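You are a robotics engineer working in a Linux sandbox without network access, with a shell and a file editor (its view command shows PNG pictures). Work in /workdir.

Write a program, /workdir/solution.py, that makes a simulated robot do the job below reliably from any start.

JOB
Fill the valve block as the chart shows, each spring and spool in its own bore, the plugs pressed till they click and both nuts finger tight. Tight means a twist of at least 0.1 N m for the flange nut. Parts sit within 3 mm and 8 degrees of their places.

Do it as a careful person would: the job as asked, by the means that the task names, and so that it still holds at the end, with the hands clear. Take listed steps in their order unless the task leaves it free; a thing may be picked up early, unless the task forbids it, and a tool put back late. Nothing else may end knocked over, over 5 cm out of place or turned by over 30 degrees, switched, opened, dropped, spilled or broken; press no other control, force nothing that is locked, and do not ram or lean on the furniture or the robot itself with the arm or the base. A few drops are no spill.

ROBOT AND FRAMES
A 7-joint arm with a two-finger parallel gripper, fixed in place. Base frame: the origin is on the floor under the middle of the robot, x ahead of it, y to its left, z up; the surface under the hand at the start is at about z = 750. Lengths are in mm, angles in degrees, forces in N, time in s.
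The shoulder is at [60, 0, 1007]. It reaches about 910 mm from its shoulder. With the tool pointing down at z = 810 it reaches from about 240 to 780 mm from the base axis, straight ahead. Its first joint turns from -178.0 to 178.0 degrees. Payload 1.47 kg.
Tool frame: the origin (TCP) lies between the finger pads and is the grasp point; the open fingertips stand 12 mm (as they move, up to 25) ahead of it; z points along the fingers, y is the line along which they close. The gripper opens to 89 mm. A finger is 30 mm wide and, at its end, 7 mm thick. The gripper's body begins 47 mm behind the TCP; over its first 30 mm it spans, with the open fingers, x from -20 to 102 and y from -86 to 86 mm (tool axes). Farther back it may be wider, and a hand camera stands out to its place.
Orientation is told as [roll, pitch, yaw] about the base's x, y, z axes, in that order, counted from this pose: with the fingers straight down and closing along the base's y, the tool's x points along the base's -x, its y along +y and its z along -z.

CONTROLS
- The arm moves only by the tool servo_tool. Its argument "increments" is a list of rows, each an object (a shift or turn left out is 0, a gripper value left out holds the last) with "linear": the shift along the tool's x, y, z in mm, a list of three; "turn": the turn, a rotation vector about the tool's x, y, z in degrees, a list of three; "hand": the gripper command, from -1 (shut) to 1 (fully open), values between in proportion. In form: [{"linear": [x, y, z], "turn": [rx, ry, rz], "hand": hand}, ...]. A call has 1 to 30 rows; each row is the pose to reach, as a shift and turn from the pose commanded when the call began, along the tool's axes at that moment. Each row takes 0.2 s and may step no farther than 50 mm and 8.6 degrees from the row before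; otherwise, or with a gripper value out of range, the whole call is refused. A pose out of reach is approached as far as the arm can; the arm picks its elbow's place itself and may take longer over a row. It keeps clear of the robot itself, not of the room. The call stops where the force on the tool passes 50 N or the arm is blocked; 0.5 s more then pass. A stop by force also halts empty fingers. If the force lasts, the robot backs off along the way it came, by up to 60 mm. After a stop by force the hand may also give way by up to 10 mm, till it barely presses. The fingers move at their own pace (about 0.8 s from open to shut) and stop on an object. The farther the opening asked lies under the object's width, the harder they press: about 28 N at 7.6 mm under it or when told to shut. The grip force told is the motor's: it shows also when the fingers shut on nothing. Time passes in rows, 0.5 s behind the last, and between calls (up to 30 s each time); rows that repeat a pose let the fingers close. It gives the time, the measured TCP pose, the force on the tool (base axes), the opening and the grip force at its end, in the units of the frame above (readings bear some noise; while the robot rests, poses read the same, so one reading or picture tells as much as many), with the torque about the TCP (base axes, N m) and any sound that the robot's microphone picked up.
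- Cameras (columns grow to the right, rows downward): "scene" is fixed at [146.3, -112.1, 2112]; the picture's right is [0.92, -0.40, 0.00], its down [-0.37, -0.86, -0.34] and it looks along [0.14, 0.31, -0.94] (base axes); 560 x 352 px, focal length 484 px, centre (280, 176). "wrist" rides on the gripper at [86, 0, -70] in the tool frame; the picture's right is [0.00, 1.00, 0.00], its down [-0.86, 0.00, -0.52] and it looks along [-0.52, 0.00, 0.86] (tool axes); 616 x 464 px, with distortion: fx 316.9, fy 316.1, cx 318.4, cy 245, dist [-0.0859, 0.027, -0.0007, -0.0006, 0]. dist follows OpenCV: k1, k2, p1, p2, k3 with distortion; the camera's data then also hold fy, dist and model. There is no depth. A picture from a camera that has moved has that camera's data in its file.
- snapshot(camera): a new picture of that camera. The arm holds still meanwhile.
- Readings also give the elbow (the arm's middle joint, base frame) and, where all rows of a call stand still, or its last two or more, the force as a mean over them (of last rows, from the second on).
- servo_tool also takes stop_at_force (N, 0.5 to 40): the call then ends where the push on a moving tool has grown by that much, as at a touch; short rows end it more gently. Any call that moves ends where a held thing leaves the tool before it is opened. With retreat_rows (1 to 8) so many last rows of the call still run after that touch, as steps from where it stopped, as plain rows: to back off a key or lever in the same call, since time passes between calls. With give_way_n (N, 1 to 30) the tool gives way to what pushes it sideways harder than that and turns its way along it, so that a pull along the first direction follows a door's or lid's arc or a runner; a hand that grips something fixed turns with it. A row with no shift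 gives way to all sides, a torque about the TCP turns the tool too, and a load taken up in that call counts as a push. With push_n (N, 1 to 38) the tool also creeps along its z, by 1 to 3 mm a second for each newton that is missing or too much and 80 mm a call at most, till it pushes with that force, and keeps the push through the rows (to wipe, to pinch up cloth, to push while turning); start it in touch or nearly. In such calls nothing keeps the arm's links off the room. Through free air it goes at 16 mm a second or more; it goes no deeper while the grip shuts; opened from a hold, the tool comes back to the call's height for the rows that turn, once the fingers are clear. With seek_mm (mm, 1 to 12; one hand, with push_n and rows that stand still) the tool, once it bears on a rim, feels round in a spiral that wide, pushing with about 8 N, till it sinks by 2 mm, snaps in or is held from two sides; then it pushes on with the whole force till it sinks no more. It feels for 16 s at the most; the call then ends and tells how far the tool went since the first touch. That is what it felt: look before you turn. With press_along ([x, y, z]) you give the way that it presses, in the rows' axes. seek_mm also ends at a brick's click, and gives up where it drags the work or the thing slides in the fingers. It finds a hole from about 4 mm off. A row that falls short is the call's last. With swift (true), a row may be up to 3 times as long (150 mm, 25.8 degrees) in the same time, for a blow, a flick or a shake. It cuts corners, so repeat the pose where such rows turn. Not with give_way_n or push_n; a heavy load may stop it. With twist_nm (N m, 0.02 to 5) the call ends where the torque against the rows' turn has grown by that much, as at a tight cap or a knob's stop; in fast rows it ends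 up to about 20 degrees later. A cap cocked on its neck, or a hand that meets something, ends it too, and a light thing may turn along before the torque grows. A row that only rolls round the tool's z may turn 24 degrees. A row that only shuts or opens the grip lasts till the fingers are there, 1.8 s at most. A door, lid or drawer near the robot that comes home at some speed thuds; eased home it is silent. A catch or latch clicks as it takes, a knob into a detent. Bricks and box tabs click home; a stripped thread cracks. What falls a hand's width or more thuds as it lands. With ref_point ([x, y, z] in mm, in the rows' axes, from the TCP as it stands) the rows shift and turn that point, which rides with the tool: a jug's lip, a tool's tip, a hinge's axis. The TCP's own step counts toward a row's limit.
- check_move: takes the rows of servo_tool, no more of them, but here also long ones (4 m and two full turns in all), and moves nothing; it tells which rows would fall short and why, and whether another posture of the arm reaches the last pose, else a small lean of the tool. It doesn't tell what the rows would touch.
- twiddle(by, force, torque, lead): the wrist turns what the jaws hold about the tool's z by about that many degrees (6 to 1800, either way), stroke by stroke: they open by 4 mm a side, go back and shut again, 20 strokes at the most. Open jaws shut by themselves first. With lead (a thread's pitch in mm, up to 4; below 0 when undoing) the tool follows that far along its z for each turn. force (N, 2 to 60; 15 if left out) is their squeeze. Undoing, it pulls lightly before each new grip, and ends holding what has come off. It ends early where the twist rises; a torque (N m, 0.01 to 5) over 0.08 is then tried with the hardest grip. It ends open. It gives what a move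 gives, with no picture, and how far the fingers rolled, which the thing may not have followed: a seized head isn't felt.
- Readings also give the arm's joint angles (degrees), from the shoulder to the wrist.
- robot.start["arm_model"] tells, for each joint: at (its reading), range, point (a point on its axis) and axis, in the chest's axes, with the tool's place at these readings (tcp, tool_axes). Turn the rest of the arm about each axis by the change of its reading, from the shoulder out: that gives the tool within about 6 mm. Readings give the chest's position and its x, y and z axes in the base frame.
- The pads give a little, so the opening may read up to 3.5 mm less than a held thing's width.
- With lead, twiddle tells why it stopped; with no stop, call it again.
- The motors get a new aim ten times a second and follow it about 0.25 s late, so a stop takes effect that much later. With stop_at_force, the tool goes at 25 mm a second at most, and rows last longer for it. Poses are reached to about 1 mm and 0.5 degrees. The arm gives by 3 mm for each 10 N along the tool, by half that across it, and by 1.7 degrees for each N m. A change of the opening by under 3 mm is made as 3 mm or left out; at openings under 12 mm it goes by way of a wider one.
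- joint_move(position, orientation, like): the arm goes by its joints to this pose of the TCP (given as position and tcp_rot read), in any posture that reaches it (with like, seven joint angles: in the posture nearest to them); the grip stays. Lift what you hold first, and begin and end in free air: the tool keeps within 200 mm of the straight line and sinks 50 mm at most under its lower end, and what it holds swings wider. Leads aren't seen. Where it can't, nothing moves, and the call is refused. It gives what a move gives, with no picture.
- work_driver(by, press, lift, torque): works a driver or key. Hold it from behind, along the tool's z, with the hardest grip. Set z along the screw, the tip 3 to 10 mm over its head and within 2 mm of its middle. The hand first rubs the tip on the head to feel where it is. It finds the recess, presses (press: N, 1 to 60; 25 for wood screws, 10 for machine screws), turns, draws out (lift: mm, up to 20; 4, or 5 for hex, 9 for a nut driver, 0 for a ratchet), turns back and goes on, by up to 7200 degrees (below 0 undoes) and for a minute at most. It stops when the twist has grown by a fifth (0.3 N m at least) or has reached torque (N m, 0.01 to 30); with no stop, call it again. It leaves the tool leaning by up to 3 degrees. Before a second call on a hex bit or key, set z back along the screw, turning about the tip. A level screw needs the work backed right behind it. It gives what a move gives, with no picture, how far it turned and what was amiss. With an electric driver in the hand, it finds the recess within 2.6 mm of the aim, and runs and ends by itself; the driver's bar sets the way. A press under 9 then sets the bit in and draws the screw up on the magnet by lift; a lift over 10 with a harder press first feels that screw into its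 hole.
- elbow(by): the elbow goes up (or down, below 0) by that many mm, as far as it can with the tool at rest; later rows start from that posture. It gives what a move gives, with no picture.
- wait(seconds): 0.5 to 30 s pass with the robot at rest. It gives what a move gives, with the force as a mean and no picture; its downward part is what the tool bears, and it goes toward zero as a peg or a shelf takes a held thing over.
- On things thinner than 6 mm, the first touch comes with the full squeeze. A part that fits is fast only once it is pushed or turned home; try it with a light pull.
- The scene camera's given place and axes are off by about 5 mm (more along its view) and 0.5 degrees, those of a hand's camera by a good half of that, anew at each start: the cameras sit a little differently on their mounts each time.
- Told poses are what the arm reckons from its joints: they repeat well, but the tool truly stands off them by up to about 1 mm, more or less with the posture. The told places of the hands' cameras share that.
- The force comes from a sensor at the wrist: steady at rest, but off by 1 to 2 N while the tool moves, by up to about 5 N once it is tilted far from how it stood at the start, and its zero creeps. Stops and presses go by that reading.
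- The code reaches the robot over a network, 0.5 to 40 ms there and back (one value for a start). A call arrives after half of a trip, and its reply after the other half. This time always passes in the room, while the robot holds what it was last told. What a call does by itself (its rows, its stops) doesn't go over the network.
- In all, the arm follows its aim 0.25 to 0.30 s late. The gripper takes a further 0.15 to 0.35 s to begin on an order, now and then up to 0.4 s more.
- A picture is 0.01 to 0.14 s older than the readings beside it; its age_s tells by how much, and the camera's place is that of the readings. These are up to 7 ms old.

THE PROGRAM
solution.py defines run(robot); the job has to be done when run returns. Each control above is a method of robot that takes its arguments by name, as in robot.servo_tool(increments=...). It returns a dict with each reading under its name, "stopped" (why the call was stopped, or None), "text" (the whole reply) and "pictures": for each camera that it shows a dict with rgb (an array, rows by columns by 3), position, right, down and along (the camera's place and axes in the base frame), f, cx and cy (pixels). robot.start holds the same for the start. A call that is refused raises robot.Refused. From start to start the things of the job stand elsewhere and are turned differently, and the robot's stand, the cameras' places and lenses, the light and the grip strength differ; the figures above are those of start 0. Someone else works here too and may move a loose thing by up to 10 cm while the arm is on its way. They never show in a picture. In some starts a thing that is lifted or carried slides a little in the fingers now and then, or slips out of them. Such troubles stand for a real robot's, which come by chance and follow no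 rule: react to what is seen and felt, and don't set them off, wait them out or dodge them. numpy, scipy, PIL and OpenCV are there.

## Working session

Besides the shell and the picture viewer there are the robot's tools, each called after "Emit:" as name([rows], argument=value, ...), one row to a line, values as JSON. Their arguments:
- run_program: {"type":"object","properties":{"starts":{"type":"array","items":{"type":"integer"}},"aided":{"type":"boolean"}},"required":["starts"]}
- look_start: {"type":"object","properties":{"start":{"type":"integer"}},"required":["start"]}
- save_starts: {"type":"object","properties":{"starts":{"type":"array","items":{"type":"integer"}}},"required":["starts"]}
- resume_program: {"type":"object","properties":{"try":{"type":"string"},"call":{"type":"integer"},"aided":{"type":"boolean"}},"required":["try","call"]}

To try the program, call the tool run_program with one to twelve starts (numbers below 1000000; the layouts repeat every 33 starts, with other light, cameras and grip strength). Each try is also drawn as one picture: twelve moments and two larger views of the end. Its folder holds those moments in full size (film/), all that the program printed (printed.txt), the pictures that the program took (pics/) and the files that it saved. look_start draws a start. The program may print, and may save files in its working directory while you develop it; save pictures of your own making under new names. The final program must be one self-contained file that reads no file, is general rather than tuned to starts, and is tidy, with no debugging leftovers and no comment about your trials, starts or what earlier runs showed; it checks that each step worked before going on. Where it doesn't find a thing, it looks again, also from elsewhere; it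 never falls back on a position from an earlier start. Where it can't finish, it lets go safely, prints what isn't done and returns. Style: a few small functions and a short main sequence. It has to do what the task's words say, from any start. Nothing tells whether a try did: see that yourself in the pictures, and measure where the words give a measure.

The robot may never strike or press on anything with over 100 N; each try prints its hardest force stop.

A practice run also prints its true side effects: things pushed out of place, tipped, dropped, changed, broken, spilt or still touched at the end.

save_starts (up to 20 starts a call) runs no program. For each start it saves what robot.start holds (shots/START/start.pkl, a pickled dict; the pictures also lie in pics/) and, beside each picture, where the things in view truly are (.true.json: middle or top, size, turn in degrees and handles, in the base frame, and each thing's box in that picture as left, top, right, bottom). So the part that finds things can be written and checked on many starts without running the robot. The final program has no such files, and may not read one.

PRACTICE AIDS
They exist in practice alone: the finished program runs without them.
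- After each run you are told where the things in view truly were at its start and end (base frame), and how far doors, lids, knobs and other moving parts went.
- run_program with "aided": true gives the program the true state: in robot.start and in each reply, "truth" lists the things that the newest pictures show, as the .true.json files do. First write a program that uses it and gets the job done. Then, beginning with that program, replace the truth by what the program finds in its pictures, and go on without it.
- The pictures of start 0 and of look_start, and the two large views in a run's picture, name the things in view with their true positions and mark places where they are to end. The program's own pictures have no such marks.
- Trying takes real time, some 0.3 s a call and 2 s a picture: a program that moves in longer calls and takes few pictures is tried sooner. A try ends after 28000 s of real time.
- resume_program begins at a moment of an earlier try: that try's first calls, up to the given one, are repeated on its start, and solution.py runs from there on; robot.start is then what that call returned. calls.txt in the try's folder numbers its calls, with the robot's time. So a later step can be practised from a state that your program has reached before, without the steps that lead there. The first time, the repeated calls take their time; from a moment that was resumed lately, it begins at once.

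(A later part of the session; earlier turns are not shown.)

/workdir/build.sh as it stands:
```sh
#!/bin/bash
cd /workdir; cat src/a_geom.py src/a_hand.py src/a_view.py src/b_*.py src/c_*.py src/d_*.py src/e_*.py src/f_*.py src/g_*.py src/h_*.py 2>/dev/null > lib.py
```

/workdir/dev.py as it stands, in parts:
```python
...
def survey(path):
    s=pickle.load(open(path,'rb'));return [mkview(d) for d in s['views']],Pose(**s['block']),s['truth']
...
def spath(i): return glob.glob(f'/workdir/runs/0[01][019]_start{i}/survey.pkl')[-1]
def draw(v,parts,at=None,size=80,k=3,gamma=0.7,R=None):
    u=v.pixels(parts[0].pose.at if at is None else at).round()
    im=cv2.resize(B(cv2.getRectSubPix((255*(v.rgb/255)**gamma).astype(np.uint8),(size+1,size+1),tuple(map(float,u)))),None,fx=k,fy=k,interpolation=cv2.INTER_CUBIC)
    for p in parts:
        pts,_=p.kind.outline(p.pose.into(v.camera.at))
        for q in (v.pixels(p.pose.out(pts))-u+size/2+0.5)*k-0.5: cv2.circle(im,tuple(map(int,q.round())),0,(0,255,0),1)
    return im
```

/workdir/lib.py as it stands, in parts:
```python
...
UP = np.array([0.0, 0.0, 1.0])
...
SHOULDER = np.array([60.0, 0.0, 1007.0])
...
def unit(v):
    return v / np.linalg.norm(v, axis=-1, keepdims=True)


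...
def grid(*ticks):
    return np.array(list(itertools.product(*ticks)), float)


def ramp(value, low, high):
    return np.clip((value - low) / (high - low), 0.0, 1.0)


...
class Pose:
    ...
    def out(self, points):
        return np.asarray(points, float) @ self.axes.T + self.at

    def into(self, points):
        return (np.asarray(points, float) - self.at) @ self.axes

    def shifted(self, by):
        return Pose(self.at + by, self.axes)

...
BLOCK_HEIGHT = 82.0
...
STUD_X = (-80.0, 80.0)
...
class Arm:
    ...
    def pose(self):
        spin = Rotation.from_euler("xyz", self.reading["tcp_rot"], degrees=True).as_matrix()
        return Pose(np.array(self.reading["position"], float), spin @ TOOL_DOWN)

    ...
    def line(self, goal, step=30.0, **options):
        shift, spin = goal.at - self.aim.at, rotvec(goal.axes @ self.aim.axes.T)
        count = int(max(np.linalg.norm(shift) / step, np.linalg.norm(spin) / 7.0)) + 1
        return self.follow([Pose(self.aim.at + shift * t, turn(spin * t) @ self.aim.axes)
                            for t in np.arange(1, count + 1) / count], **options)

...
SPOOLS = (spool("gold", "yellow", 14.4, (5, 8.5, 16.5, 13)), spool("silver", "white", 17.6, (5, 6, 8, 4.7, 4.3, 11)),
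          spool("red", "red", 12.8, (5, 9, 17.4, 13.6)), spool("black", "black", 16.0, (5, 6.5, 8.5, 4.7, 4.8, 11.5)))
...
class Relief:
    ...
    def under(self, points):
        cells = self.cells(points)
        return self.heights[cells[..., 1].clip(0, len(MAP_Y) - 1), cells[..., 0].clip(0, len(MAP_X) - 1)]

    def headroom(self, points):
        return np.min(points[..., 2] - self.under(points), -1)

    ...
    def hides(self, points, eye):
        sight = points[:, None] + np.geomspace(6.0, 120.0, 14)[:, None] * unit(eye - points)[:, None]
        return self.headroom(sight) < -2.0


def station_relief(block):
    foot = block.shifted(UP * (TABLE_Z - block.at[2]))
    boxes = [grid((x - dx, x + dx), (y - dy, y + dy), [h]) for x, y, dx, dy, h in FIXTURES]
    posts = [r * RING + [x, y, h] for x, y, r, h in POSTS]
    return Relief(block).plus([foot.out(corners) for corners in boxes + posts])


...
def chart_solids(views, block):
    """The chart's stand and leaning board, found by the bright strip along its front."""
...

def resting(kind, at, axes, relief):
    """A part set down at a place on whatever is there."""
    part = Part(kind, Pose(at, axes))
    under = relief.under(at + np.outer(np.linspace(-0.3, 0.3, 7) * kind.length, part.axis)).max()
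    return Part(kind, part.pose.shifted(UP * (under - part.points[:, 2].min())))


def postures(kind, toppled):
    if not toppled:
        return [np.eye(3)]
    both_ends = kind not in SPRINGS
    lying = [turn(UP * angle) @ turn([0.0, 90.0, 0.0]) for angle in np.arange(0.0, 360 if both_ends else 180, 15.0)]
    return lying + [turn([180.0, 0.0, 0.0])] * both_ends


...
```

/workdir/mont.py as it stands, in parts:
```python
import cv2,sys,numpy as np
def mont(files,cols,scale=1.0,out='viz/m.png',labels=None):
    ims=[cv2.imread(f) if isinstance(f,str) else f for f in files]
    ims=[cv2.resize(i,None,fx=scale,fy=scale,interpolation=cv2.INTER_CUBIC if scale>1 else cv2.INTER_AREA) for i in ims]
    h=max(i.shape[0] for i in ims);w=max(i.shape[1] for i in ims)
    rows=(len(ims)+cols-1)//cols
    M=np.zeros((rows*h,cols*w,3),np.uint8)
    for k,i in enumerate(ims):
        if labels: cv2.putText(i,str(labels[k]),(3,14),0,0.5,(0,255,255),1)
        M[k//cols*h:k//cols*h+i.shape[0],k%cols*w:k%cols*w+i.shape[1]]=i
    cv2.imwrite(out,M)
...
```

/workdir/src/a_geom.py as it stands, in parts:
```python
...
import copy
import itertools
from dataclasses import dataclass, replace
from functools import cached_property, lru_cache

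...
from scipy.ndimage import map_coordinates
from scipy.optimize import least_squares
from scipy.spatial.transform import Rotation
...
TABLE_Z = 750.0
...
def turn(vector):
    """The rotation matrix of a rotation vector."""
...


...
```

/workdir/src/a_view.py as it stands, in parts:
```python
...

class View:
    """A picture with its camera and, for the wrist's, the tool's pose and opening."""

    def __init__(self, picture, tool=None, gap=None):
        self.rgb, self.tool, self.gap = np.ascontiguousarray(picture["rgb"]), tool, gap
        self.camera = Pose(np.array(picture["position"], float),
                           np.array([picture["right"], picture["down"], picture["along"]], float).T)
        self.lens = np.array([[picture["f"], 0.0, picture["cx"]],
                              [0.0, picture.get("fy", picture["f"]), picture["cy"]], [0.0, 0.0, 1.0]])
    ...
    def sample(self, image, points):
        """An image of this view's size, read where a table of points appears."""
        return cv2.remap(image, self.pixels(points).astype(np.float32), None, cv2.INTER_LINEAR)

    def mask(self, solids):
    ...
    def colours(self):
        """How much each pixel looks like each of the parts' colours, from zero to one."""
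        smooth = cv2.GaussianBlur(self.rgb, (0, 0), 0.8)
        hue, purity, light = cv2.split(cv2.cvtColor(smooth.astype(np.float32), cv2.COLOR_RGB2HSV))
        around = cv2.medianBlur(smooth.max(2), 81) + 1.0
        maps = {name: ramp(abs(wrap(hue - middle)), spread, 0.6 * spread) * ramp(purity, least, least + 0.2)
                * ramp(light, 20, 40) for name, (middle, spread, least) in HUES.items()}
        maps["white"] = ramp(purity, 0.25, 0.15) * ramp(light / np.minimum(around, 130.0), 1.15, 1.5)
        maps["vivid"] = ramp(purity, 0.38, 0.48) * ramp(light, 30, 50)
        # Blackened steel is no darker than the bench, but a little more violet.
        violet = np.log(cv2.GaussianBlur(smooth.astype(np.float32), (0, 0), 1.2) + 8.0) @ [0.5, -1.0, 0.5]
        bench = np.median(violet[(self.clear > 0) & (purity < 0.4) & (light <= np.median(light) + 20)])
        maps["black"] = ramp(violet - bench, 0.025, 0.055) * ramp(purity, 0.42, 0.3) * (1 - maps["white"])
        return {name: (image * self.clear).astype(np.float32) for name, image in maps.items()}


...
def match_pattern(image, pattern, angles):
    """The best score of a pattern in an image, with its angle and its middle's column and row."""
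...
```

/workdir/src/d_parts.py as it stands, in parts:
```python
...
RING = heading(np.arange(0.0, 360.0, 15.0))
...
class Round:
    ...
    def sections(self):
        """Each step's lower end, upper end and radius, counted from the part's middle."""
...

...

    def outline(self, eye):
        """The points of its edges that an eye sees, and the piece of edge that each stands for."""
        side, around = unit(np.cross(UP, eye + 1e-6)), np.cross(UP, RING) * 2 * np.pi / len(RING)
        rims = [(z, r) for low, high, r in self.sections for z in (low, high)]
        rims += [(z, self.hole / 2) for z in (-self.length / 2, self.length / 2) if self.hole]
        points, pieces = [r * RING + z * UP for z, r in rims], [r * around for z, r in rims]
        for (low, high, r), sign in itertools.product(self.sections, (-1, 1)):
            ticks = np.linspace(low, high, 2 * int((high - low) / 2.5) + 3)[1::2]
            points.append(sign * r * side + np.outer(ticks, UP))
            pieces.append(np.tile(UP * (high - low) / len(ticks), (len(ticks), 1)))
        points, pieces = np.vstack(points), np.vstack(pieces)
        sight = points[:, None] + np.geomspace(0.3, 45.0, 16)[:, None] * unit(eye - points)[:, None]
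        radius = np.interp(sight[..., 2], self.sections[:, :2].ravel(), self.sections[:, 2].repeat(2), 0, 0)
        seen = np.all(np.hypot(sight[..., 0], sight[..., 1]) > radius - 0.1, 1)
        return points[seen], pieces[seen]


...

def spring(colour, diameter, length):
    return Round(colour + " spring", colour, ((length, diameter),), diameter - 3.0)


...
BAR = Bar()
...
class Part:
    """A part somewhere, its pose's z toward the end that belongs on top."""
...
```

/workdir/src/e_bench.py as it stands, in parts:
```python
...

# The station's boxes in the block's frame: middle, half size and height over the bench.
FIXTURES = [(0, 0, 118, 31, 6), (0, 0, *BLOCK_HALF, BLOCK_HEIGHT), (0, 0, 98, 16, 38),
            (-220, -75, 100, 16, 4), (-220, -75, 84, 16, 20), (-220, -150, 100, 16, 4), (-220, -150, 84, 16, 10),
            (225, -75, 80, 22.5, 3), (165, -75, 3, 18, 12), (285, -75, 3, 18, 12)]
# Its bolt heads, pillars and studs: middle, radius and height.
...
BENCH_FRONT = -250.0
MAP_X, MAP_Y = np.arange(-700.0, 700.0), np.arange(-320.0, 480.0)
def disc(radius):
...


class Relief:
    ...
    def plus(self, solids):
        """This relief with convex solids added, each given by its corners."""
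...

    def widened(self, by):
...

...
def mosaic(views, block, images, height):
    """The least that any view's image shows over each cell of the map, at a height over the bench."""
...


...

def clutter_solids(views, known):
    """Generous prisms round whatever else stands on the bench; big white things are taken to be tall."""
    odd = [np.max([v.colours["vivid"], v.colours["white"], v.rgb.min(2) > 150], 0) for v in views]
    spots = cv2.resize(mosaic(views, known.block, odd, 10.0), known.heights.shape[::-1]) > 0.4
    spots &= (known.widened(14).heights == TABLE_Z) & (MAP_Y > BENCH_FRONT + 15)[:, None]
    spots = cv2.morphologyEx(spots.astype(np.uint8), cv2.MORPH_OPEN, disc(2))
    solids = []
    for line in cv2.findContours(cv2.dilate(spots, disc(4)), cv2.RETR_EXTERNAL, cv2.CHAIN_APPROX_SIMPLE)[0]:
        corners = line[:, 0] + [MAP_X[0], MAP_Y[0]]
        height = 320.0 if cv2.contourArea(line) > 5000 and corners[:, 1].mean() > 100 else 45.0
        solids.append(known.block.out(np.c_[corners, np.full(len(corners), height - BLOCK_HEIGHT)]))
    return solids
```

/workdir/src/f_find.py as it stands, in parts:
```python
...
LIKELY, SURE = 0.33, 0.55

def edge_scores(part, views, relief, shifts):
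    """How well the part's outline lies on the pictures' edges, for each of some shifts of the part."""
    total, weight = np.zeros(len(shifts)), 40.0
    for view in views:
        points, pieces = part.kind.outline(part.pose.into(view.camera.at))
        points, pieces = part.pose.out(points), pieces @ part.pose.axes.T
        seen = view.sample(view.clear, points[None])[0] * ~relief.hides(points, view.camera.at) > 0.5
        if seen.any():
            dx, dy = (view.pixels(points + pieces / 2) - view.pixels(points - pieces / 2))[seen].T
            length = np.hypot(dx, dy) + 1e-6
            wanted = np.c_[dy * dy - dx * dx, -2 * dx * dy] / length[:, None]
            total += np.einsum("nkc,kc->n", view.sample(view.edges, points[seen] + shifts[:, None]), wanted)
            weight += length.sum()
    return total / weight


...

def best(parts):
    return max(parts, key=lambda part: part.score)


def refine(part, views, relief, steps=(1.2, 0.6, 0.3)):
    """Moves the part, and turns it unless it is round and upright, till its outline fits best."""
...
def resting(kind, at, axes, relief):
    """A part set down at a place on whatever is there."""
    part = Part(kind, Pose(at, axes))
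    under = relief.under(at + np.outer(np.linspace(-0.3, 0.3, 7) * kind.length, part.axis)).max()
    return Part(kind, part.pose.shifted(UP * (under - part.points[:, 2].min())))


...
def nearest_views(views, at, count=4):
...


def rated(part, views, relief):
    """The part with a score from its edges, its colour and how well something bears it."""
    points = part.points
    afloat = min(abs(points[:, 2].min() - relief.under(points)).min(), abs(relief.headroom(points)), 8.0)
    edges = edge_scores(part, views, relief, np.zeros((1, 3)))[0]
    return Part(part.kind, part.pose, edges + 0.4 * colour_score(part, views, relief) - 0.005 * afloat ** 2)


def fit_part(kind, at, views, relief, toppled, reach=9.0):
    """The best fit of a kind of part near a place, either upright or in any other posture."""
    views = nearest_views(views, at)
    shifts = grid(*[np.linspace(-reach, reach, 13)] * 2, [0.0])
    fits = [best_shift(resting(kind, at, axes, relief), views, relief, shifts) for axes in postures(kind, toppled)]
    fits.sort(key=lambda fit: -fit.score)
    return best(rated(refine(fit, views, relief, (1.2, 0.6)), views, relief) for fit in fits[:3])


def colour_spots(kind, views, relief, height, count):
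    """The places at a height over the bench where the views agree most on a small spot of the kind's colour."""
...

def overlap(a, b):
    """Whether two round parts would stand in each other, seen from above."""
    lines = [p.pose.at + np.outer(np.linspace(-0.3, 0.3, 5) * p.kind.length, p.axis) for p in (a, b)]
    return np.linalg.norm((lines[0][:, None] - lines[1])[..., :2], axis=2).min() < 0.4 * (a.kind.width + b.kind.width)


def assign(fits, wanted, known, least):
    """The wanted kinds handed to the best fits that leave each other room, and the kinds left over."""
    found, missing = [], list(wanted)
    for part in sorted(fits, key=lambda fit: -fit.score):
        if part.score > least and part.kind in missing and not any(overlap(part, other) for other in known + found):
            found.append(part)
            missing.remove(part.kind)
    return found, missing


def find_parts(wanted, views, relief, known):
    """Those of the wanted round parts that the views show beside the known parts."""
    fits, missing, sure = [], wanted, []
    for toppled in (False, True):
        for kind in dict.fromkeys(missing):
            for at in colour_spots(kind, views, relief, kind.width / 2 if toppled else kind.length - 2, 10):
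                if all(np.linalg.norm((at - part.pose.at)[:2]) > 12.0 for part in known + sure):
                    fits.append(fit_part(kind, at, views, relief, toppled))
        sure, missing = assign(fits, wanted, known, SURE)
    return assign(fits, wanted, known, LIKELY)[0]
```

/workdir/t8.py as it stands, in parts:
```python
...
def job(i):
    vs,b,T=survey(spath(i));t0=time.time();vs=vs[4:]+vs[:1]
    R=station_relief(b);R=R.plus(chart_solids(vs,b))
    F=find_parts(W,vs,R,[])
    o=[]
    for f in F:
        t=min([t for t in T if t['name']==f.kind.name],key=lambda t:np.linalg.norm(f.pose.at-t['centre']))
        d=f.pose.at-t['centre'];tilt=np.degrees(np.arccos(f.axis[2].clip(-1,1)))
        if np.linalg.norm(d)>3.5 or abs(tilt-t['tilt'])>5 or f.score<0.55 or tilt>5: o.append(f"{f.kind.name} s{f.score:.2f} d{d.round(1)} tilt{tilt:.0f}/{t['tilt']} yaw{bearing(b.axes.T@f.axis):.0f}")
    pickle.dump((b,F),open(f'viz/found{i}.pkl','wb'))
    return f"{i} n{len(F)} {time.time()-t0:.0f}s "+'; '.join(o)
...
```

View /workdir/viz/m.png

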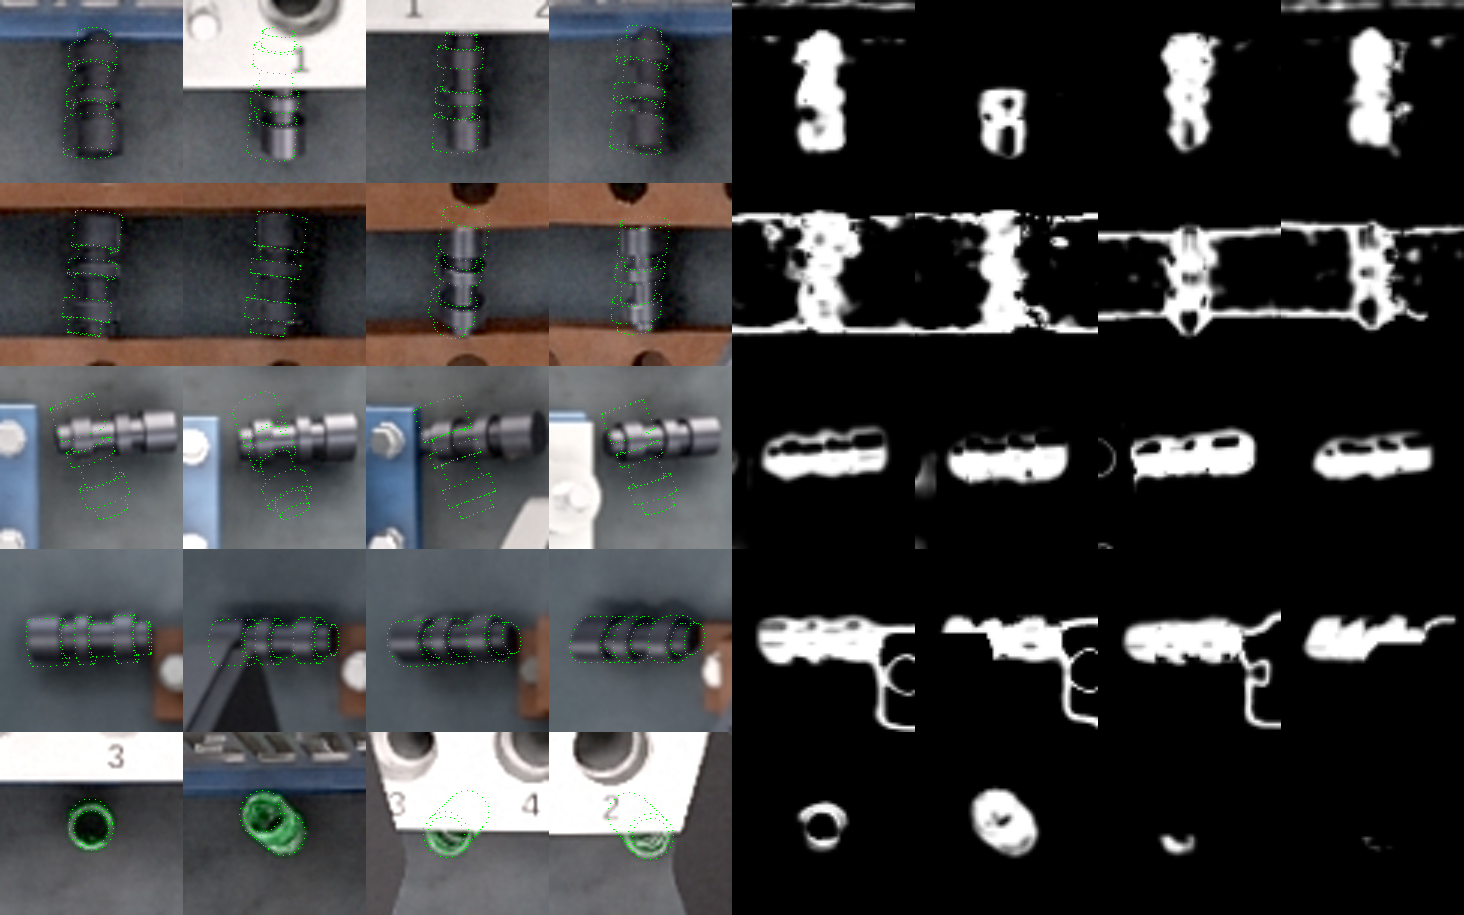

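```bash
cd /workdir && python - <<'EOF'
s=open('src/a_view.py').read()
s=s.replace("* ramp(purity, 0.42, 0.3) * (1 - maps[\"white\"])","* ramp(purity, 0.42, 0.3) * ramp(light, 230, 190)")
s=s.replace('''        return cv2.remap(image, self.pixels(points).astype(np.float32), None, cv2.INTER_LINEAR)
''','''        return read(image, self.pixels(points))
''')
s=s.replace('''class View:''','''def read(image, pixels):
    return cv2.remap(image, pixels.astype(np.float32), None, cv2.INTER_LINEAR)


class View:''')
open('src/a_view.py','w').write(s)
s=open('src/d_parts.py').read()
i=s.index("    def outline(self, eye):");j=s.index("def spring(")
s=s[:i]+'''    def contains(self, points):
        radius = np.interp(points[..., 2], self.sections[:, :2].ravel(), self.sections[:, 2].repeat(2), 0, 0)
        return np.hypot(points[..., 0], points[..., 1]) < radius - 0.1

    def edges(self, eye):
        """Points on its rims and flanks as an eye sees them, and the piece of edge that each stands for."""
        side, around = unit(np.cross(UP, eye + 1e-6)), np.cross(UP, RING) * 2 * np.pi / len(RING)
        rims = [(z, r) for low, high, r in self.sections for z in (low, high)]
        rims += [(z, self.hole / 2) for z in (-self.length / 2, self.length / 2) if self.hole]
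        points, pieces = [r * RING + z * UP for z, r in rims], [r * around for z, r in rims]
        for (low, high, r), sign in itertools.product(self.sections, (-1, 1)):
            ticks = np.linspace(low, high, 2 * int((high - low) / 2.5) + 3)[1::2]
            points.append(sign * r * side + np.outer(ticks, UP))
            pieces.append(np.tile(UP * (high - low) / len(ticks), (len(ticks), 1)))
        return np.vstack(points), np.vstack(pieces)


class Bar:
    """The retaining bar, its x along its length."""
    name, colour, length, width, span, hole = "retaining bar", "black", 5.0, 26.0, 188.0, 11.0
    solids = [grid((-span / 2, span / 2), (-width / 2, width / 2), (-length / 2, length / 2))]

    def contains(self, points):
        return np.all(abs(points) < self.solids[0].max(0) - 0.1, -1)

    def edges(self, eye):
        edges = [((x, y, 0), (4, 0, 0)) for x in range(-88, 89, 8) for y in (-self.width / 2, self.width / 2)]
        edges += [((x, y, 0), (0, 6, 0)) for x in (-self.span / 2, self.span / 2) for y in range(-6, 7, 3)]
        edges += [((x, 0, 0) + self.hole / 2 * way, np.cross(UP, way) * 3) for x in STUD_X for way in RING]
        points, pieces = np.array(edges, float).transpose(1, 0, 2)
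        return points + UP * self.length / 2 * np.sign(eye[2]), pieces


'''+s[j:]
s+='''
    def outline(self, eye):
        """Its edges that an eye sees: points, pieces of edge and, on the silhouette, short steps inward."""
        eye = self.pose.into(eye)
        points, pieces = self.kind.edges(eye)
        sight = np.geomspace(0.3, 45.0, 14)[:, None] * unit(eye - points)[:, None]
        seen = ~self.kind.contains(points[:, None] + sight).any(1)
        points, pieces, sight = points[seen], pieces[seen], np.hstack([sight[seen], -sight[seen]])
        across = 1.5 * unit(np.cross(pieces, eye - points))
        left, right = (self.kind.contains((points + s * across)[:, None] + sight).any(1) for s in (1, -1))
        inward = across * (1.0 * left - right)[:, None]
        return self.pose.out(points), pieces @ self.pose.axes.T, inward @ self.pose.axes.T
'''
open('src/d_parts.py','w').write(s)
s=open('src/f_find.py').read()
i=s.index("def edge_scores");j=s.index("def best(")
s=s[:i]+'''def fit_scores(part, views, relief, shifts):
    """How well the part's edges and colour agree with the pictures, for each of some shifts of the part."""
    edges, colour, edge_length, rim_length = np.zeros(len(shifts)), np.zeros(len(shifts)), 40.0, 25.0
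    for view in views:
        points, pieces, inward = part.outline(view.camera.at)
        seen = view.sample(view.clear, points[None])[0] * ~relief.hides(points, view.camera.at) > 0.5
        if not seen.any():
            continue
        points, pieces, inward = points[seen], pieces[seen], inward[seen]
        dx, dy = (view.pixels(points + pieces / 2) - view.pixels(points - pieces / 2)).T
        step = view.pixels(points + inward) - view.pixels(points)
        length = np.hypot(dx, dy) + 1e-6
        pixels, image = view.pixels(points + shifts[:, None]), view.colours[part.kind.colour]
        edges += np.einsum("nkc,kc->n", read(view.edges, pixels), np.c_[dy * dy - dx * dx, -2 * dx * dy] / length[:, None])
        colour += (read(image, pixels + step) - read(image, pixels - step)) @ length
        edge_length, rim_length = edge_length + length.sum(), rim_length + length @ inward.any(1)
    return edges / edge_length + 0.5 * colour / rim_length


def best_shift(part, views, relief, shifts):
    scores = fit_scores(part, views, relief, shifts)
    return Part(part.kind, part.pose.shifted(shifts[scores.argmax()]), scores.max())


'''+s[j:]
i=s.index("def rated");j=s.index("def fit_part")
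s=s[:i]+'''def borne(part, relief):
    """The part with its score lowered if nothing seems to bear it."""
    points = part.points
    afloat = min(abs(points[:, 2].min() - relief.under(points)).min(), abs(relief.headroom(points)), 8.0)
    return replace(part, score=part.score - 0.004 * afloat ** 2)


'''+s[j:]
s=s.replace("best(rated(refine(fit, views, relief, (1.2, 0.6)), views, relief) for fit in fits[:3])","best(borne(refine(fit, views, relief, (1.2, 0.6)), relief) for fit in fits[:3])")
s=s.replace("reach=9.0","reach=12.0")
open('src/f_find.py','w').write(s)
s=open('dev.py').read()
s=s.replace("pts,_=p.kind.outline(p.pose.into(v.camera.at))","pts=p.outline(v.camera.at)[0]").replace("v.pixels(p.pose.out(pts))","v.pixels(pts)")
open('dev.py','w').write(s)
s=open('t8.py').read()
s=s.replace("np.linalg.norm(d)>3.5 or","np.linalg.norm(d[:2])>2.2 or abs(d[2])>4 or").replace("f.score<0.55","f.score<0.6")
open('t8.py','w').write(s)
EOF
./build.sh; export OMP_NUM_THREADS=1 OPENBLAS_NUM_THREADS=1; time python t8.py
```

```text
0 n14 5s green spring s0.76 d[ 1.1 -2.  -3. ] tilt0/0 yaw0; black spool s0.56 d[ 1.1 -1.4 -3.1] tilt0/0 yaw0
1 n14 4s 
2 n14 4s black spool s0.58 d[-0.3 -0.3 -1.9] tilt0/0 yaw0
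3 n14 11s flange nut s0.69 d[-39.8 -34.6   4.1] tilt0/0 yaw0; black spool s0.46 d[392.3 109.   -3. ] tilt94/90 yaw56; yellow spring s0.37 d[40.  37.8 -4.6] tilt94/0 yaw41
4 n14 5s purple spring s0.53 d[0.4 0.5 1.2] tilt0/0 yaw0
5 n14 11s flange nut s0.66 d[ 17.5 166.9   4.1] tilt0/0 yaw0; black spool s0.46 d[0.2 0.7 1.1] tilt180/0 yaw-45; yellow spring s0.42 d[-391.8  -11.4   -1. ] tilt101/0 yaw94
6 n14 8s blue spring s0.58 d[-0.2  0.7 -0.2] tilt90/90 yaw90; black spool s0.57 d[ 0.3  1.4 -1.3] tilt0/0 yaw0
7 n14 6s flange nut s0.62 d[ 30.8 226.2   4.1] tilt0/0 yaw0; black spool s0.59 d[0.4 0.7 1.7] tilt0/0 yaw0; flange nut s0.58 d[-0.1 -0.1 -1.9] tilt0/0 yaw0; yellow spring s0.51 d[-125.8  477.2   -2.2] tilt101/0 yaw98
8 n14 4s 
9 n14 4s black spool s0.59 d[ 0.9  0.1 -0.7] tilt0/0 yaw0
10 n14 6s flange nut s0.70 d[-250.3  376.6    1.7] tilt0/0 yaw0; flange nut s0.56 d[ 0.2 -0.8 -3.1] tilt0/0 yaw0; black spool s0.55 d[ 0.7 -1.  -2.5] tilt0/0 yaw0; yellow spring s0.40 d[ 620.4 -550.5   -1.2] tilt0/0 yaw0
11 n14 6s flange nut s0.74 d[ 85.  173.7   4.1] tilt0/0 yaw0; black spool s0.59 d[ 0.4 -0.  -1.3] tilt0/0 yaw0; yellow spring s0.40 d[ 273.6 -354.7   -1.2] tilt0/0 yaw0
12 n13 13s purple spring s0.75 d[ 0.3 -0.6 -1.4] tilt90/90 yaw120
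13 n14 4s 
14 n14 10s blue spring s0.58 d[0.4 0.3 1.2] tilt0/0 yaw0; black spool s0.46 d[ 0.3  0.7 -1.2] tilt90/90 yaw159
15 n14 6s green spring s0.64 d[-59.5 484.4  -4.4] tilt90/0 yaw85
16 n13 15s flange nut s0.73 d[-210.2  186.4    4.1] tilt0/0 yaw0; silver spool s0.53 d[-1.1  1.3 -0.8] tilt86/90 yaw-178; black spool s0.47 d[-0.7  0.3 -0.7] tilt0/0 yaw0
17 n14 4s 
18 n14 5s purple spring s0.76 d[-0.4  0.7 -2. ] tilt86/90 yaw-154; red spool s0.60 d[0.3 2.  1.1] tilt0/0 yaw0; black spool s0.59 d[ 0.2  1.4 -1.3] tilt0/0 yaw0; flange nut s0.58 d[ 0.   1.3 -1.9] tilt0/0 yaw0
19 n14 5s black spool s0.57 d[ 0.7 -0.1 -0.1] tilt0/0 yaw0
20 n14 5s flange nut s0.72 d[-136.3  199.8    4.1] tilt0/0 yaw0; black spool s0.60 d[ 0.  -0.2 -0.7] tilt0/0 yaw0; yellow spring s0.39 d[ 135.8 -201.7   -3.4] tilt83/0 yaw-160
21 n14 10s black spool s0.34 d[ 0.6 -0.  -2.4] tilt92/90 yaw4
22 n14 11s purple spring s0.71 d[ 0.7  1.3 -1.4] tilt83/90 yaw146; flange nut s0.70 d[ -9.4 114.9   4.1] tilt0/0 yaw0; black spool s0.52 d[ 1.   1.2 -1.9] tilt0/0 yaw0; yellow spring s0.43 d[ 161.3 -423.7   -3.4] tilt88/0 yaw154
23 n14 11s flange nut s0.69 d[-42.6 144.    4.1] tilt0/0 yaw0; flange nut s0.60 d[ 0.8  0.9 -2.5] tilt0/0 yaw0; yellow spring s0.38 d[  44.5 -143.4   -5.8] tilt85/0 yaw178; black spool s0.36 d[-0.3  0.8 -1.8] tilt94/90 yaw180
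24 n14 13s flange nut s0.58 d[ -8.9 -45.9   4.1] tilt0/0 yaw0; flange nut s0.54 d[ 0.   0.3 -1.9] tilt0/0 yaw0; black spool s0.48 d[-0.3 -0.2 -1.3] tilt0/0 yaw0; yellow spring s0.41 d[-682.   321.2   -3.4] tilt101/0 yaw94
25 n14 6s purple spring s0.69 d[-0.6  0.9 -2. ] tilt88/90 yaw120; flange nut s0.65 d[46.5  8.   4.1] tilt0/0 yaw0; black spool s0.57 d[-0.3  0.8 -1.9] tilt0/0 yaw0; yellow spring s0.39 d[  91.3 -117.1   -3.4] tilt101/0 yaw154
26 n14 5s flange nut s0.71 d[-208.5   -5.5    4.1] tilt0/0 yaw0; gold spool s0.58 d[-0.1  0.9  1.1] tilt0/0 yaw0; yellow spring s0.42 d[ 51.2 320.   -5.2] tilt83/0 yaw64
27 n14 6s gold spool s0.62 d[ 1.2 -0.3  1.4] tilt90/90 yaw101; black spool s0.58 d[0.9 0.2 0.5] tilt0/0 yaw0
28 n14 15s flange nut s0.60 d[-0.4 -0.4 -3.1] tilt0/0 yaw0; bore plug s0.59 d[-0.1 -0.8 -3.6] tilt0/0 yaw0; purple spring s0.58 d[ 0.6 -0.2 -1.8] tilt0/0 yaw0; blue spring s0.55 d[ 0.1 -0.3 -2.4] tilt0/0 yaw0; flange nut s0.49 d[-0.6 -0.6 -3.1] tilt0/0 yaw0; black spool s0.48 d[-0.1  0.2 -3.1] tilt0/0 yaw0
29 n14 4s black spool s0.60 d[ 0.6 -0.3 -1.9] tilt0/0 yaw0
30 n14 14s flange nut s0.67 d[ 13.2 497.5   1.7] tilt0/0 yaw0; green spring s0.55 d[133.7 200.2  -3.2] tilt90/0 yaw85; black spool s0.50 d[ 0.1  0.3 -0.7] tilt0/0 yaw0; yellow spring s0.39 d[ -14.  -494.9   -6.4] tilt94/0 yaw83
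31 n14 19s green spring s0.62 d[-0.5  0.8  0.2] tilt81/90 yaw-172; flange nut s0.60 d[-0.2 82.6  4.1] tilt0/0 yaw0; silver spool s0.56 d[ 0.4 -0.5  2.9] tilt0/0 yaw0; black spool s0.50 d[-0.3 -0.1  0.5] tilt0/0 yaw0; flange nut s0.48 d[ 0.1  1.6 -2.5] tilt0/0 yaw0; gold spool s0.47 d[ 0.   0.2 -0.7] tilt0/0 yaw0; yellow spring s0.38 d[ 302.5 -241.    -1.2] tilt0/0 yaw0
32 n14 4s red spool s0.93 d[ 0.3  2.4 -0.7] tilt0/0 yaw0; bore plug s0.87 d[ 1.1  1.9 -1.8] tilt0/0 yaw0; purple spring s0.82 d[-0.1  2.5  0. ] tilt0/0 yaw0; blue spring s0.79 d[ 0.4  2.4 -1.2] tilt0/0 yaw0; flange nut s0.74 d[ 0.6  2.8 -1.9] tilt0/0 yaw0
real	2m14.186s
user	4m16.472s
sys	0m1.313s
```

```bash
cd /workdir && python - <<'EOF'
s=open('src/a_geom.py').read()
s=s.replace("from scipy.optimize import least_squares","from scipy.optimize import least_squares, linear_sum_assignment")
open('src/a_geom.py','w').write(s)
s=open('src/a_view.py').read()
s=s.replace("np.minimum(around, 130.0)","np.minimum(around, 165.0)")
open('src/a_view.py','w').write(s)
s=open('src/d_parts.py').read()
s=s.replace("across = 1.5 * unit(","across = max(1.2, np.linalg.norm(eye) / 140.0) * unit(")
open('src/d_parts.py','w').write(s)
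s=open('src/e_bench.py').read()
i=s.index("def clutter_solids")
s=s[:i]+'''def clutter_solids(views, known):
    """Generous prisms round whatever else stands on the bench and is wider than a part."""
    odd = [cv2.morphologyEx(v.colours["vivid"] + v.colours["white"], cv2.MORPH_CLOSE, disc(3)) for v in views]
    spots = cv2.resize(mosaic(views, known.block, odd, 12.0), known.heights.shape[::-1]) > 0.4
    spots &= (known.widened(10).heights == TABLE_Z) & (MAP_Y > BENCH_FRONT + 15)[:, None]
    spots = cv2.morphologyEx(spots.astype(np.uint8), cv2.MORPH_OPEN, np.ones((27, 27)))
    lines = cv2.findContours(cv2.dilate(spots, disc(5)), cv2.RETR_EXTERNAL, cv2.CHAIN_APPROX_SIMPLE)[0]
    corners = [line[:, 0] + [MAP_X[0], MAP_Y[0]] for line in lines]
    return [known.block.out(np.c_[xy, np.full(len(xy), 45.0 - BLOCK_HEIGHT)]) for xy in corners]
'''
s=s.replace("(285, -75, 3, 18, 12)]","(285, -75, 3, 18, 12),\n            (-640, 360, 85, 120, 320), (630, 290, 85, 190, 320)]")
s=s.replace("# The station's boxes in the block's frame: middle, half size and height over the bench.","# The station's boxes and its neighbours' charts in the block's frame: middle, half size and height.")
open('src/e_bench.py','w').write(s)
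s=open('src/f_find.py').read()
i=s.index("def overlap");j=s.index("def find_parts")
s=s[:i]+'''def overlap(a, b):
    """Whether two parts would be in each other's way, seen from above."""
    hulls = [cv2.convexHull((0.75 * p.points + 0.25 * p.pose.at)[:, :2].astype(np.float32)) for p in (a, b)]
    return cv2.intersectConvexConvex(*hulls)[0] > 0


def assign(fits, wanted, known):
    """One fit for as many wanted kinds as possible, each at a place of its own, with the best scores in all."""
    sites = []
    for fit in sorted(fits, key=lambda part: -part.score):
        if fit.score > LIKELY and not any(overlap(fit, part) for part in known):
            site = next((site for site in sites if overlap(fit, site[0])), None)
            sites.append([fit]) if site is None else site.append(fit)
    table = [[next((fit for fit in site if fit.kind is kind), None) for site in sites] for kind in wanted]
    gains = [[fit.score - LIKELY if fit else 0.0 for fit in row] for row in table]
    return [table[i][j] for i, j in zip(*linear_sum_assignment(gains, maximize=True)) if table[i][j]]


def lacking(wanted, parts):
    return list((Counter(wanted) - Counter(part.kind for part in parts)).elements())


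def find_parts(wanted, views, relief, known):
    """Those of the wanted round parts that the views show beside the known parts."""
    fits, sure = [], []
    for toppled in (False, True):
        for kind in dict.fromkeys(lacking(wanted, sure)):
            for at in colour_spots(kind, views, relief, kind.width / 2 if toppled else kind.length - 2, 10):
                if all(np.linalg.norm((at - part.pose.at)[:2]) > 12.0 for part in known + sure):
                    fits.append(fit_part(kind, at, views, relief, toppled))
        found = assign(fits, wanted, known)
        sure = [part for part in found if part.score > SURE]
    return found


def find_bar(views, relief):
    """The bar, from the longest strip of its colour, or None."""
    levels = [mosaic(views, relief.block, [v.colours[BAR.colour] for v in views], h) for h in (5.0, 17.0)]
    x, y = np.meshgrid(np.arange(-104, 105, 2.0), np.arange(-22, 23, 2.0))
    strip = ((abs(x) < BAR.span / 2) & (abs(y) < BAR.width / 2)).astype(np.float32)
    image = np.pad(200 * np.maximum(*levels), ((150, 150), (0, 0)))
    score, angle, middle = match_pattern(image, strip, np.arange(0.0, 180.0, 3.0))
    at = relief.block.out([*(2.0 * (middle - [0, 150]) + [MAP_X[0], MAP_Y[0]]), -BLOCK_HEIGHT])
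    bar = resting(BAR, at, relief.block.axes @ turn(UP * angle), relief)
    bar = refine(bar, nearest_views(views, at), relief, (2.0, 1.2, 0.6))
    return bar if bar.score > LIKELY else None
'''
s=s.replace('''    under = relief.under(at + np.outer(np.linspace(-0.3, 0.3, 7) * kind.length, part.axis)).max()
''','''    spine = part.pose.axes[:, 0] * kind.span if kind is BAR else part.axis * kind.length
    under = relief.under(at + np.outer(np.linspace(-0.35, 0.35, 41), spine)).max()
''')
s=s.replace("return best(borne(refine(fit, views, relief, (1.2, 0.6)), relief) for fit in fits[:3])","return best(borne(refine(fit, views, relief, (1.2, 0.6)), relief) for fit in fits[:3])")
open('src/f_find.py','w').write(s)
s=open('src/a_geom.py').read()
s=s.replace("import itertools\n","import itertools\nfrom collections import Counter\n")
open('src/a_geom.py','w').write(s)
s=open('t8.py').read()
s=s.replace("    F=find_parts(W,vs,R,[])","    R=R.plus(clutter_solids(vs,R));bar=find_bar(vs,R);F=[bar]+find_parts(W,vs,R,[bar])").replace("f.score<0.6","f.score<0.55").replace(">2.2",">3").replace("(b,F)","(b,F,R.heights)")
open('t8.py','w').write(s)
EOF
./build.sh; export OMP_NUM_THREADS=1 OPENBLAS_NUM_THREADS=1; time python t8.py
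```

```text
0 n15 6s 
1 n15 6s 
2 n15 6s 
3 n15 12s black spool s0.53 d[393.5 108.8  -3.6] tilt83/90 yaw60
4 n15 6s 
5 n15 6s 
6 n15 9s blue spring s0.66 d[-0.2  0.7 -0.2] tilt92/90 yaw92
7 n15 5s 
8 n15 6s 
9 n15 6s 
10 n15 6s 
11 n15 6s 
12 n15 13s purple spring s0.80 d[ 0.3 -0.6 -1.4] tilt88/90 yaw120; black spool s0.37 d[ -27.6 -782.8   14.9] tilt180/90 yaw0
13 n15 6s 
14 n15 12s black spool s0.52 d[ 0.3  0.7 -0.6] tilt90/90 yaw160
15 n15 7s green spring s0.52 d[-0.1  0.3  1.8] tilt0/0 yaw0
16 n15 16s silver spool s0.58 d[-1.5  1.5 -0.8] tilt85/90 yaw-178; black spool s0.50 d[-0.1  0.3 -1.3] tilt0/0 yaw0
17 n15 6s 
18 n15 7s purple spring s0.80 d[-0.4  0.7 -2. ] tilt86/90 yaw-152
19 n15 6s 
20 n15 6s 
21 n15 12s black spool s0.45 d[ 0.8 -0.2 -2.4] tilt92/90 yaw4
22 n15 6s purple spring s0.81 d[ 0.7  0.7 -1.4] tilt90/90 yaw148
23 n15 12s black spool s0.51 d[-0.3  0.2 -0.6] tilt95/90 yaw180
24 n15 6s 
25 n15 7s purple spring s0.78 d[-0.6  0.9 -2. ] tilt90/90 yaw120
26 n15 6s 
27 n15 9s gold spool s0.69 d[ 1.2 -0.3  1.4] tilt90/90 yaw101
28 n15 6s 
29 n15 6s 
30 n15 6s 
31 n15 8s green spring s0.69 d[-1.1  0.2 -1. ] tilt83/90 yaw-173
32 n15 5s 
real	2m3.367s
user	4m0.435s
sys	0m1.274s
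```

```bash
cd /workdir && python - <<'EOF'
s=open('src/f_find.py').read()
s=s.replace("(0.75 * p.points + 0.25 * p.pose.at)[:, :2]","(p.points + 2.0 * unit(p.pose.at - p.points))[:, :2]")
open('src/f_find.py','w').write(s)
EOF
./build.sh; cat > t9.py <<'EOF'
from dev import *
ims=[]
for i,kind in ((3,SPOOLS[3]),(12,SPOOLS[3]),(21,SPOOLS[3]),(23,SPOOLS[3])):
    vs,b,T=survey(spath(i));vs=vs[4:]+vs[:1]
    R=station_relief(b);R=R.plus(chart_solids(vs,b))
    t=[x for x in T if x['name']==kind.name][0];c=np.array(t['centre'])
    sp=colour_spots(kind,vs,R,8,10);print(i,np.linalg.norm((sp-c)[:,:2],axis=1).round(),b.into(c))
    for c2 in (c,sp[0]):
        f=fit_part(kind,c2,vs,R,t['tilt']>20);nv=nearest_views(vs,c)
        print(f.score,f.pose.at-c,f.axis)
        ims+=[draw(v,[f],size=60) for v in nv]
        ims+=[ims[-1]*0]*(4-len(nv))
mont(ims,8,1)
EOF
python t9.py
```

```text
3 [ 11.  11. 191. 363. 424. 261. 241. 311. 605. 402.] [-48.43 -51.31 -74.05]
0.4114260288389542 [ 0.   0.6 -0.6] [-0.71 -0.71  0.06]
0.4007216885722993 [-0.3   1.09 -1.2 ] [-0.68 -0.73  0.06]
12 [ 13.   9. 392. 560. 795. 544. 477. 492. 441. 502.] [-244.58 -113.25  -73.95]
0.37021267721064416 [0.6 0.  0. ] [ 1.   -0.03 -0.03]
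0.32313339990032935 [ 1.05 -1.17  2.8 ] [ 0.99 -0.07  0.09]
21 [ 14.  11.  90. 102. 197. 434. 112. 392. 325. 407.] [144.42  22.01 -72.98]
0.47046102569545994 [ 0.8 -0.6 -1.8] [ 0.76 -0.65  0.  ]
0.44662603099473225 [ 0.79 -0.22 -2.4 ] [ 0.75 -0.66 -0.03]
23 [ 14.  10. 478. 654. 893. 542. 566. 594. 800. 847.] [-340.03  -63.75  -73.69]
0.4844530935863934 [0. 0. 0.] [ 0.    1.   -0.09]
0.5121779420905629 [-0.25  0.17 -0.6 ] [ 0.    1.   -0.09]
```

View /workdir/viz/m.png

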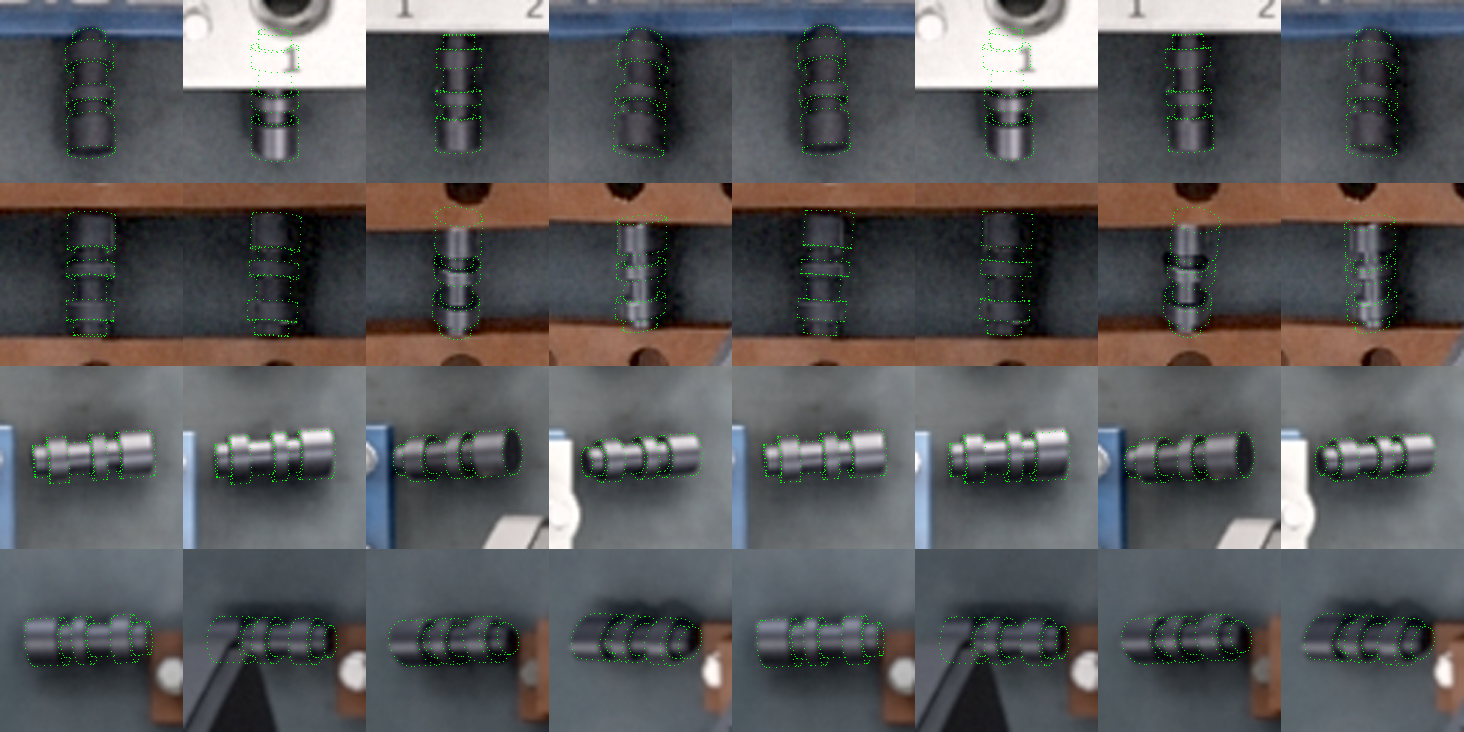

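```bash
cd /workdir
python - <<'EOF'
s=open('/workdir/src/f_find.py').read()
i=s.index("def resting");j=s.index("def postures")
s=s[:i]+'''def resting(kind, at, axes, relief):
    """A part set down at a place on what is under most of it."""
    part = Part(kind, Pose(at, axes))
    under = np.median(relief.under(at + np.outer(np.linspace(-0.3, 0.3, 7) * kind.length, part.axis)))
    return Part(kind, part.pose.shifted(UP * (under - part.points[:, 2].min())))


'''+s[j:]
s=s.replace('''    bar = resting(BAR, at, relief.block.axes @ turn(UP * angle), relief)
    bar = refine(bar, nearest_views(views, at), relief, (2.0, 1.2, 0.6))
''','''    poses = [Pose(at + UP * height, relief.block.axes @ turn(UP * angle)) for height in (2.5, 14.5)]
    bar = best(refine(Part(BAR, pose), nearest_views(views, at), relief, (2.0, 1.2, 0.6)) for pose in poses)
''')
open('/workdir/src/f_find.py','w').write(s)
EOF
./build.sh; grep -l short runs/0[01][019]_start*/log.txt; grep -h -A0 short runs/01[01]_start*/log.txt | cut -c1-400 | head -5; python - <<'EOF'
import sys;sys.path.insert(0,'/workdir')
from dev import *
for i in range(33):
    b=Pose(**pickle.load(open(spath(i),'rb'))['block'])
    r=[round(np.hypot(*(b.out([x,0,0])-SHOULDER)[:2])) for x in (-80,80)]
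    if max(r)>660: print(i,r,end='; ')
s=pickle.load(open('shots/0/start.pkl','rb'));m=s['arm_model']
print(m)
EOF
tail -12 runs/010_start18/log.txt | cut -c1-150
```

```text
runs/010_start18/log.txt
runs/011_start31/log.txt
short time: 19.0
--
out of reach, approached as far as the arm can: row 3 (row 3: the arm is stretched; short by 32.0 mm and 0.0 degrees)
--
short time: 18.5
5 [668, 691]; 11 [668, 691]; 14 [668, 680]; 18 [671, 705]; 23 [705, 618]; 31 [671, 705]; {'at': [56.19, -28.68, 0.27, 124.44, 0.0, 84.36, -123.57], 'range': [[-175.0, 175.0], [-116.0, 118.0], [-175.0, 175.0], [-3.0, 181.0], [-175.0, 175.0], [-95.0, 178.0], [-175.0, 175.0]], 'point': [[60.0, 0.0, 0.0], [60.0, 0.0, 0.0], [-18.3, -116.9, 257.0], [7.2, -78.5, 282.2], [199.8, 212.0, 325.0], [199.8, 212.0, 325.0], [241.9, 275.0, 227.9]], 'axis': [[0.0, 0.0, 1.0], [-0.8309, 0.5564, 0.0], [-0.2671, -0.3988, 0.8773], [-0.8332, 0.553, -0.0022], [0.5504, 0.8289, -0.1002], [-0.8332, 0.553, -0.0023], [0.0008, -0.0029, -1.0]], 'slides': [False, False, False, False, False, False, False], 'tcp': [242.1, 274.6, 78.1], 'tool_axes': [[-1.0, 0.0001, -0.0008], [0.0001, 1.0, -0.0029], [0.0008, -0.0029, -1.0]]}
[33.7, 61.8, -19.0, 24.9, 16.9, 94.2, 70.6] [304.1, 142.1, 1102.1]
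[30.2, 51.4, 5.7, 42.5, -4.5, 86.1, -100.9] [284.1, 135.9, 1148.9]
[635.89 368.29 831.2 ] -44.91239591232768 [-3.02  0.81 -0.1  -0.11  0.22  0.12] 0.9103535353535354
[18.8, 0.7, -4.7, 125.0, 30.9, 30.9, -54.4] [113.9, 14.0, 1299.1]
[2.1, 28.6, -9.5, 85.1, 36.6, 51.5, -70.0] [246.0, -2.0, 1239.0]
[11.2, 53.2, -9.7, 46.9, 31.5, 58.2, -49.6] [322.0, 42.9, 1141.2]
[31.5, 34.8, -12.8, 79.0, 29.4, 40.8, -40.4] [244.9, 99.1, 1218.0]
[53.5, 24.7, -15.7, 96.1, 17.3, 29.9, -17.0] [171.9, 127.0, 1251.8]
[77.2, 28.4, -22.1, 92.3, 5.3, 30.6, 11.3] [120.0, 172.9, 1242.2]
[93.2, -8.2, -27.7, 134.6, -32.4, 26.2, 45.5] [84.0, 5.9, 1304.2]
[89.7, -19.7, -50.3, 141.1, -29.1, 22.5, 15.9] [100.1, -67.1, 1294.1]
53.0 63.013070821762085
```

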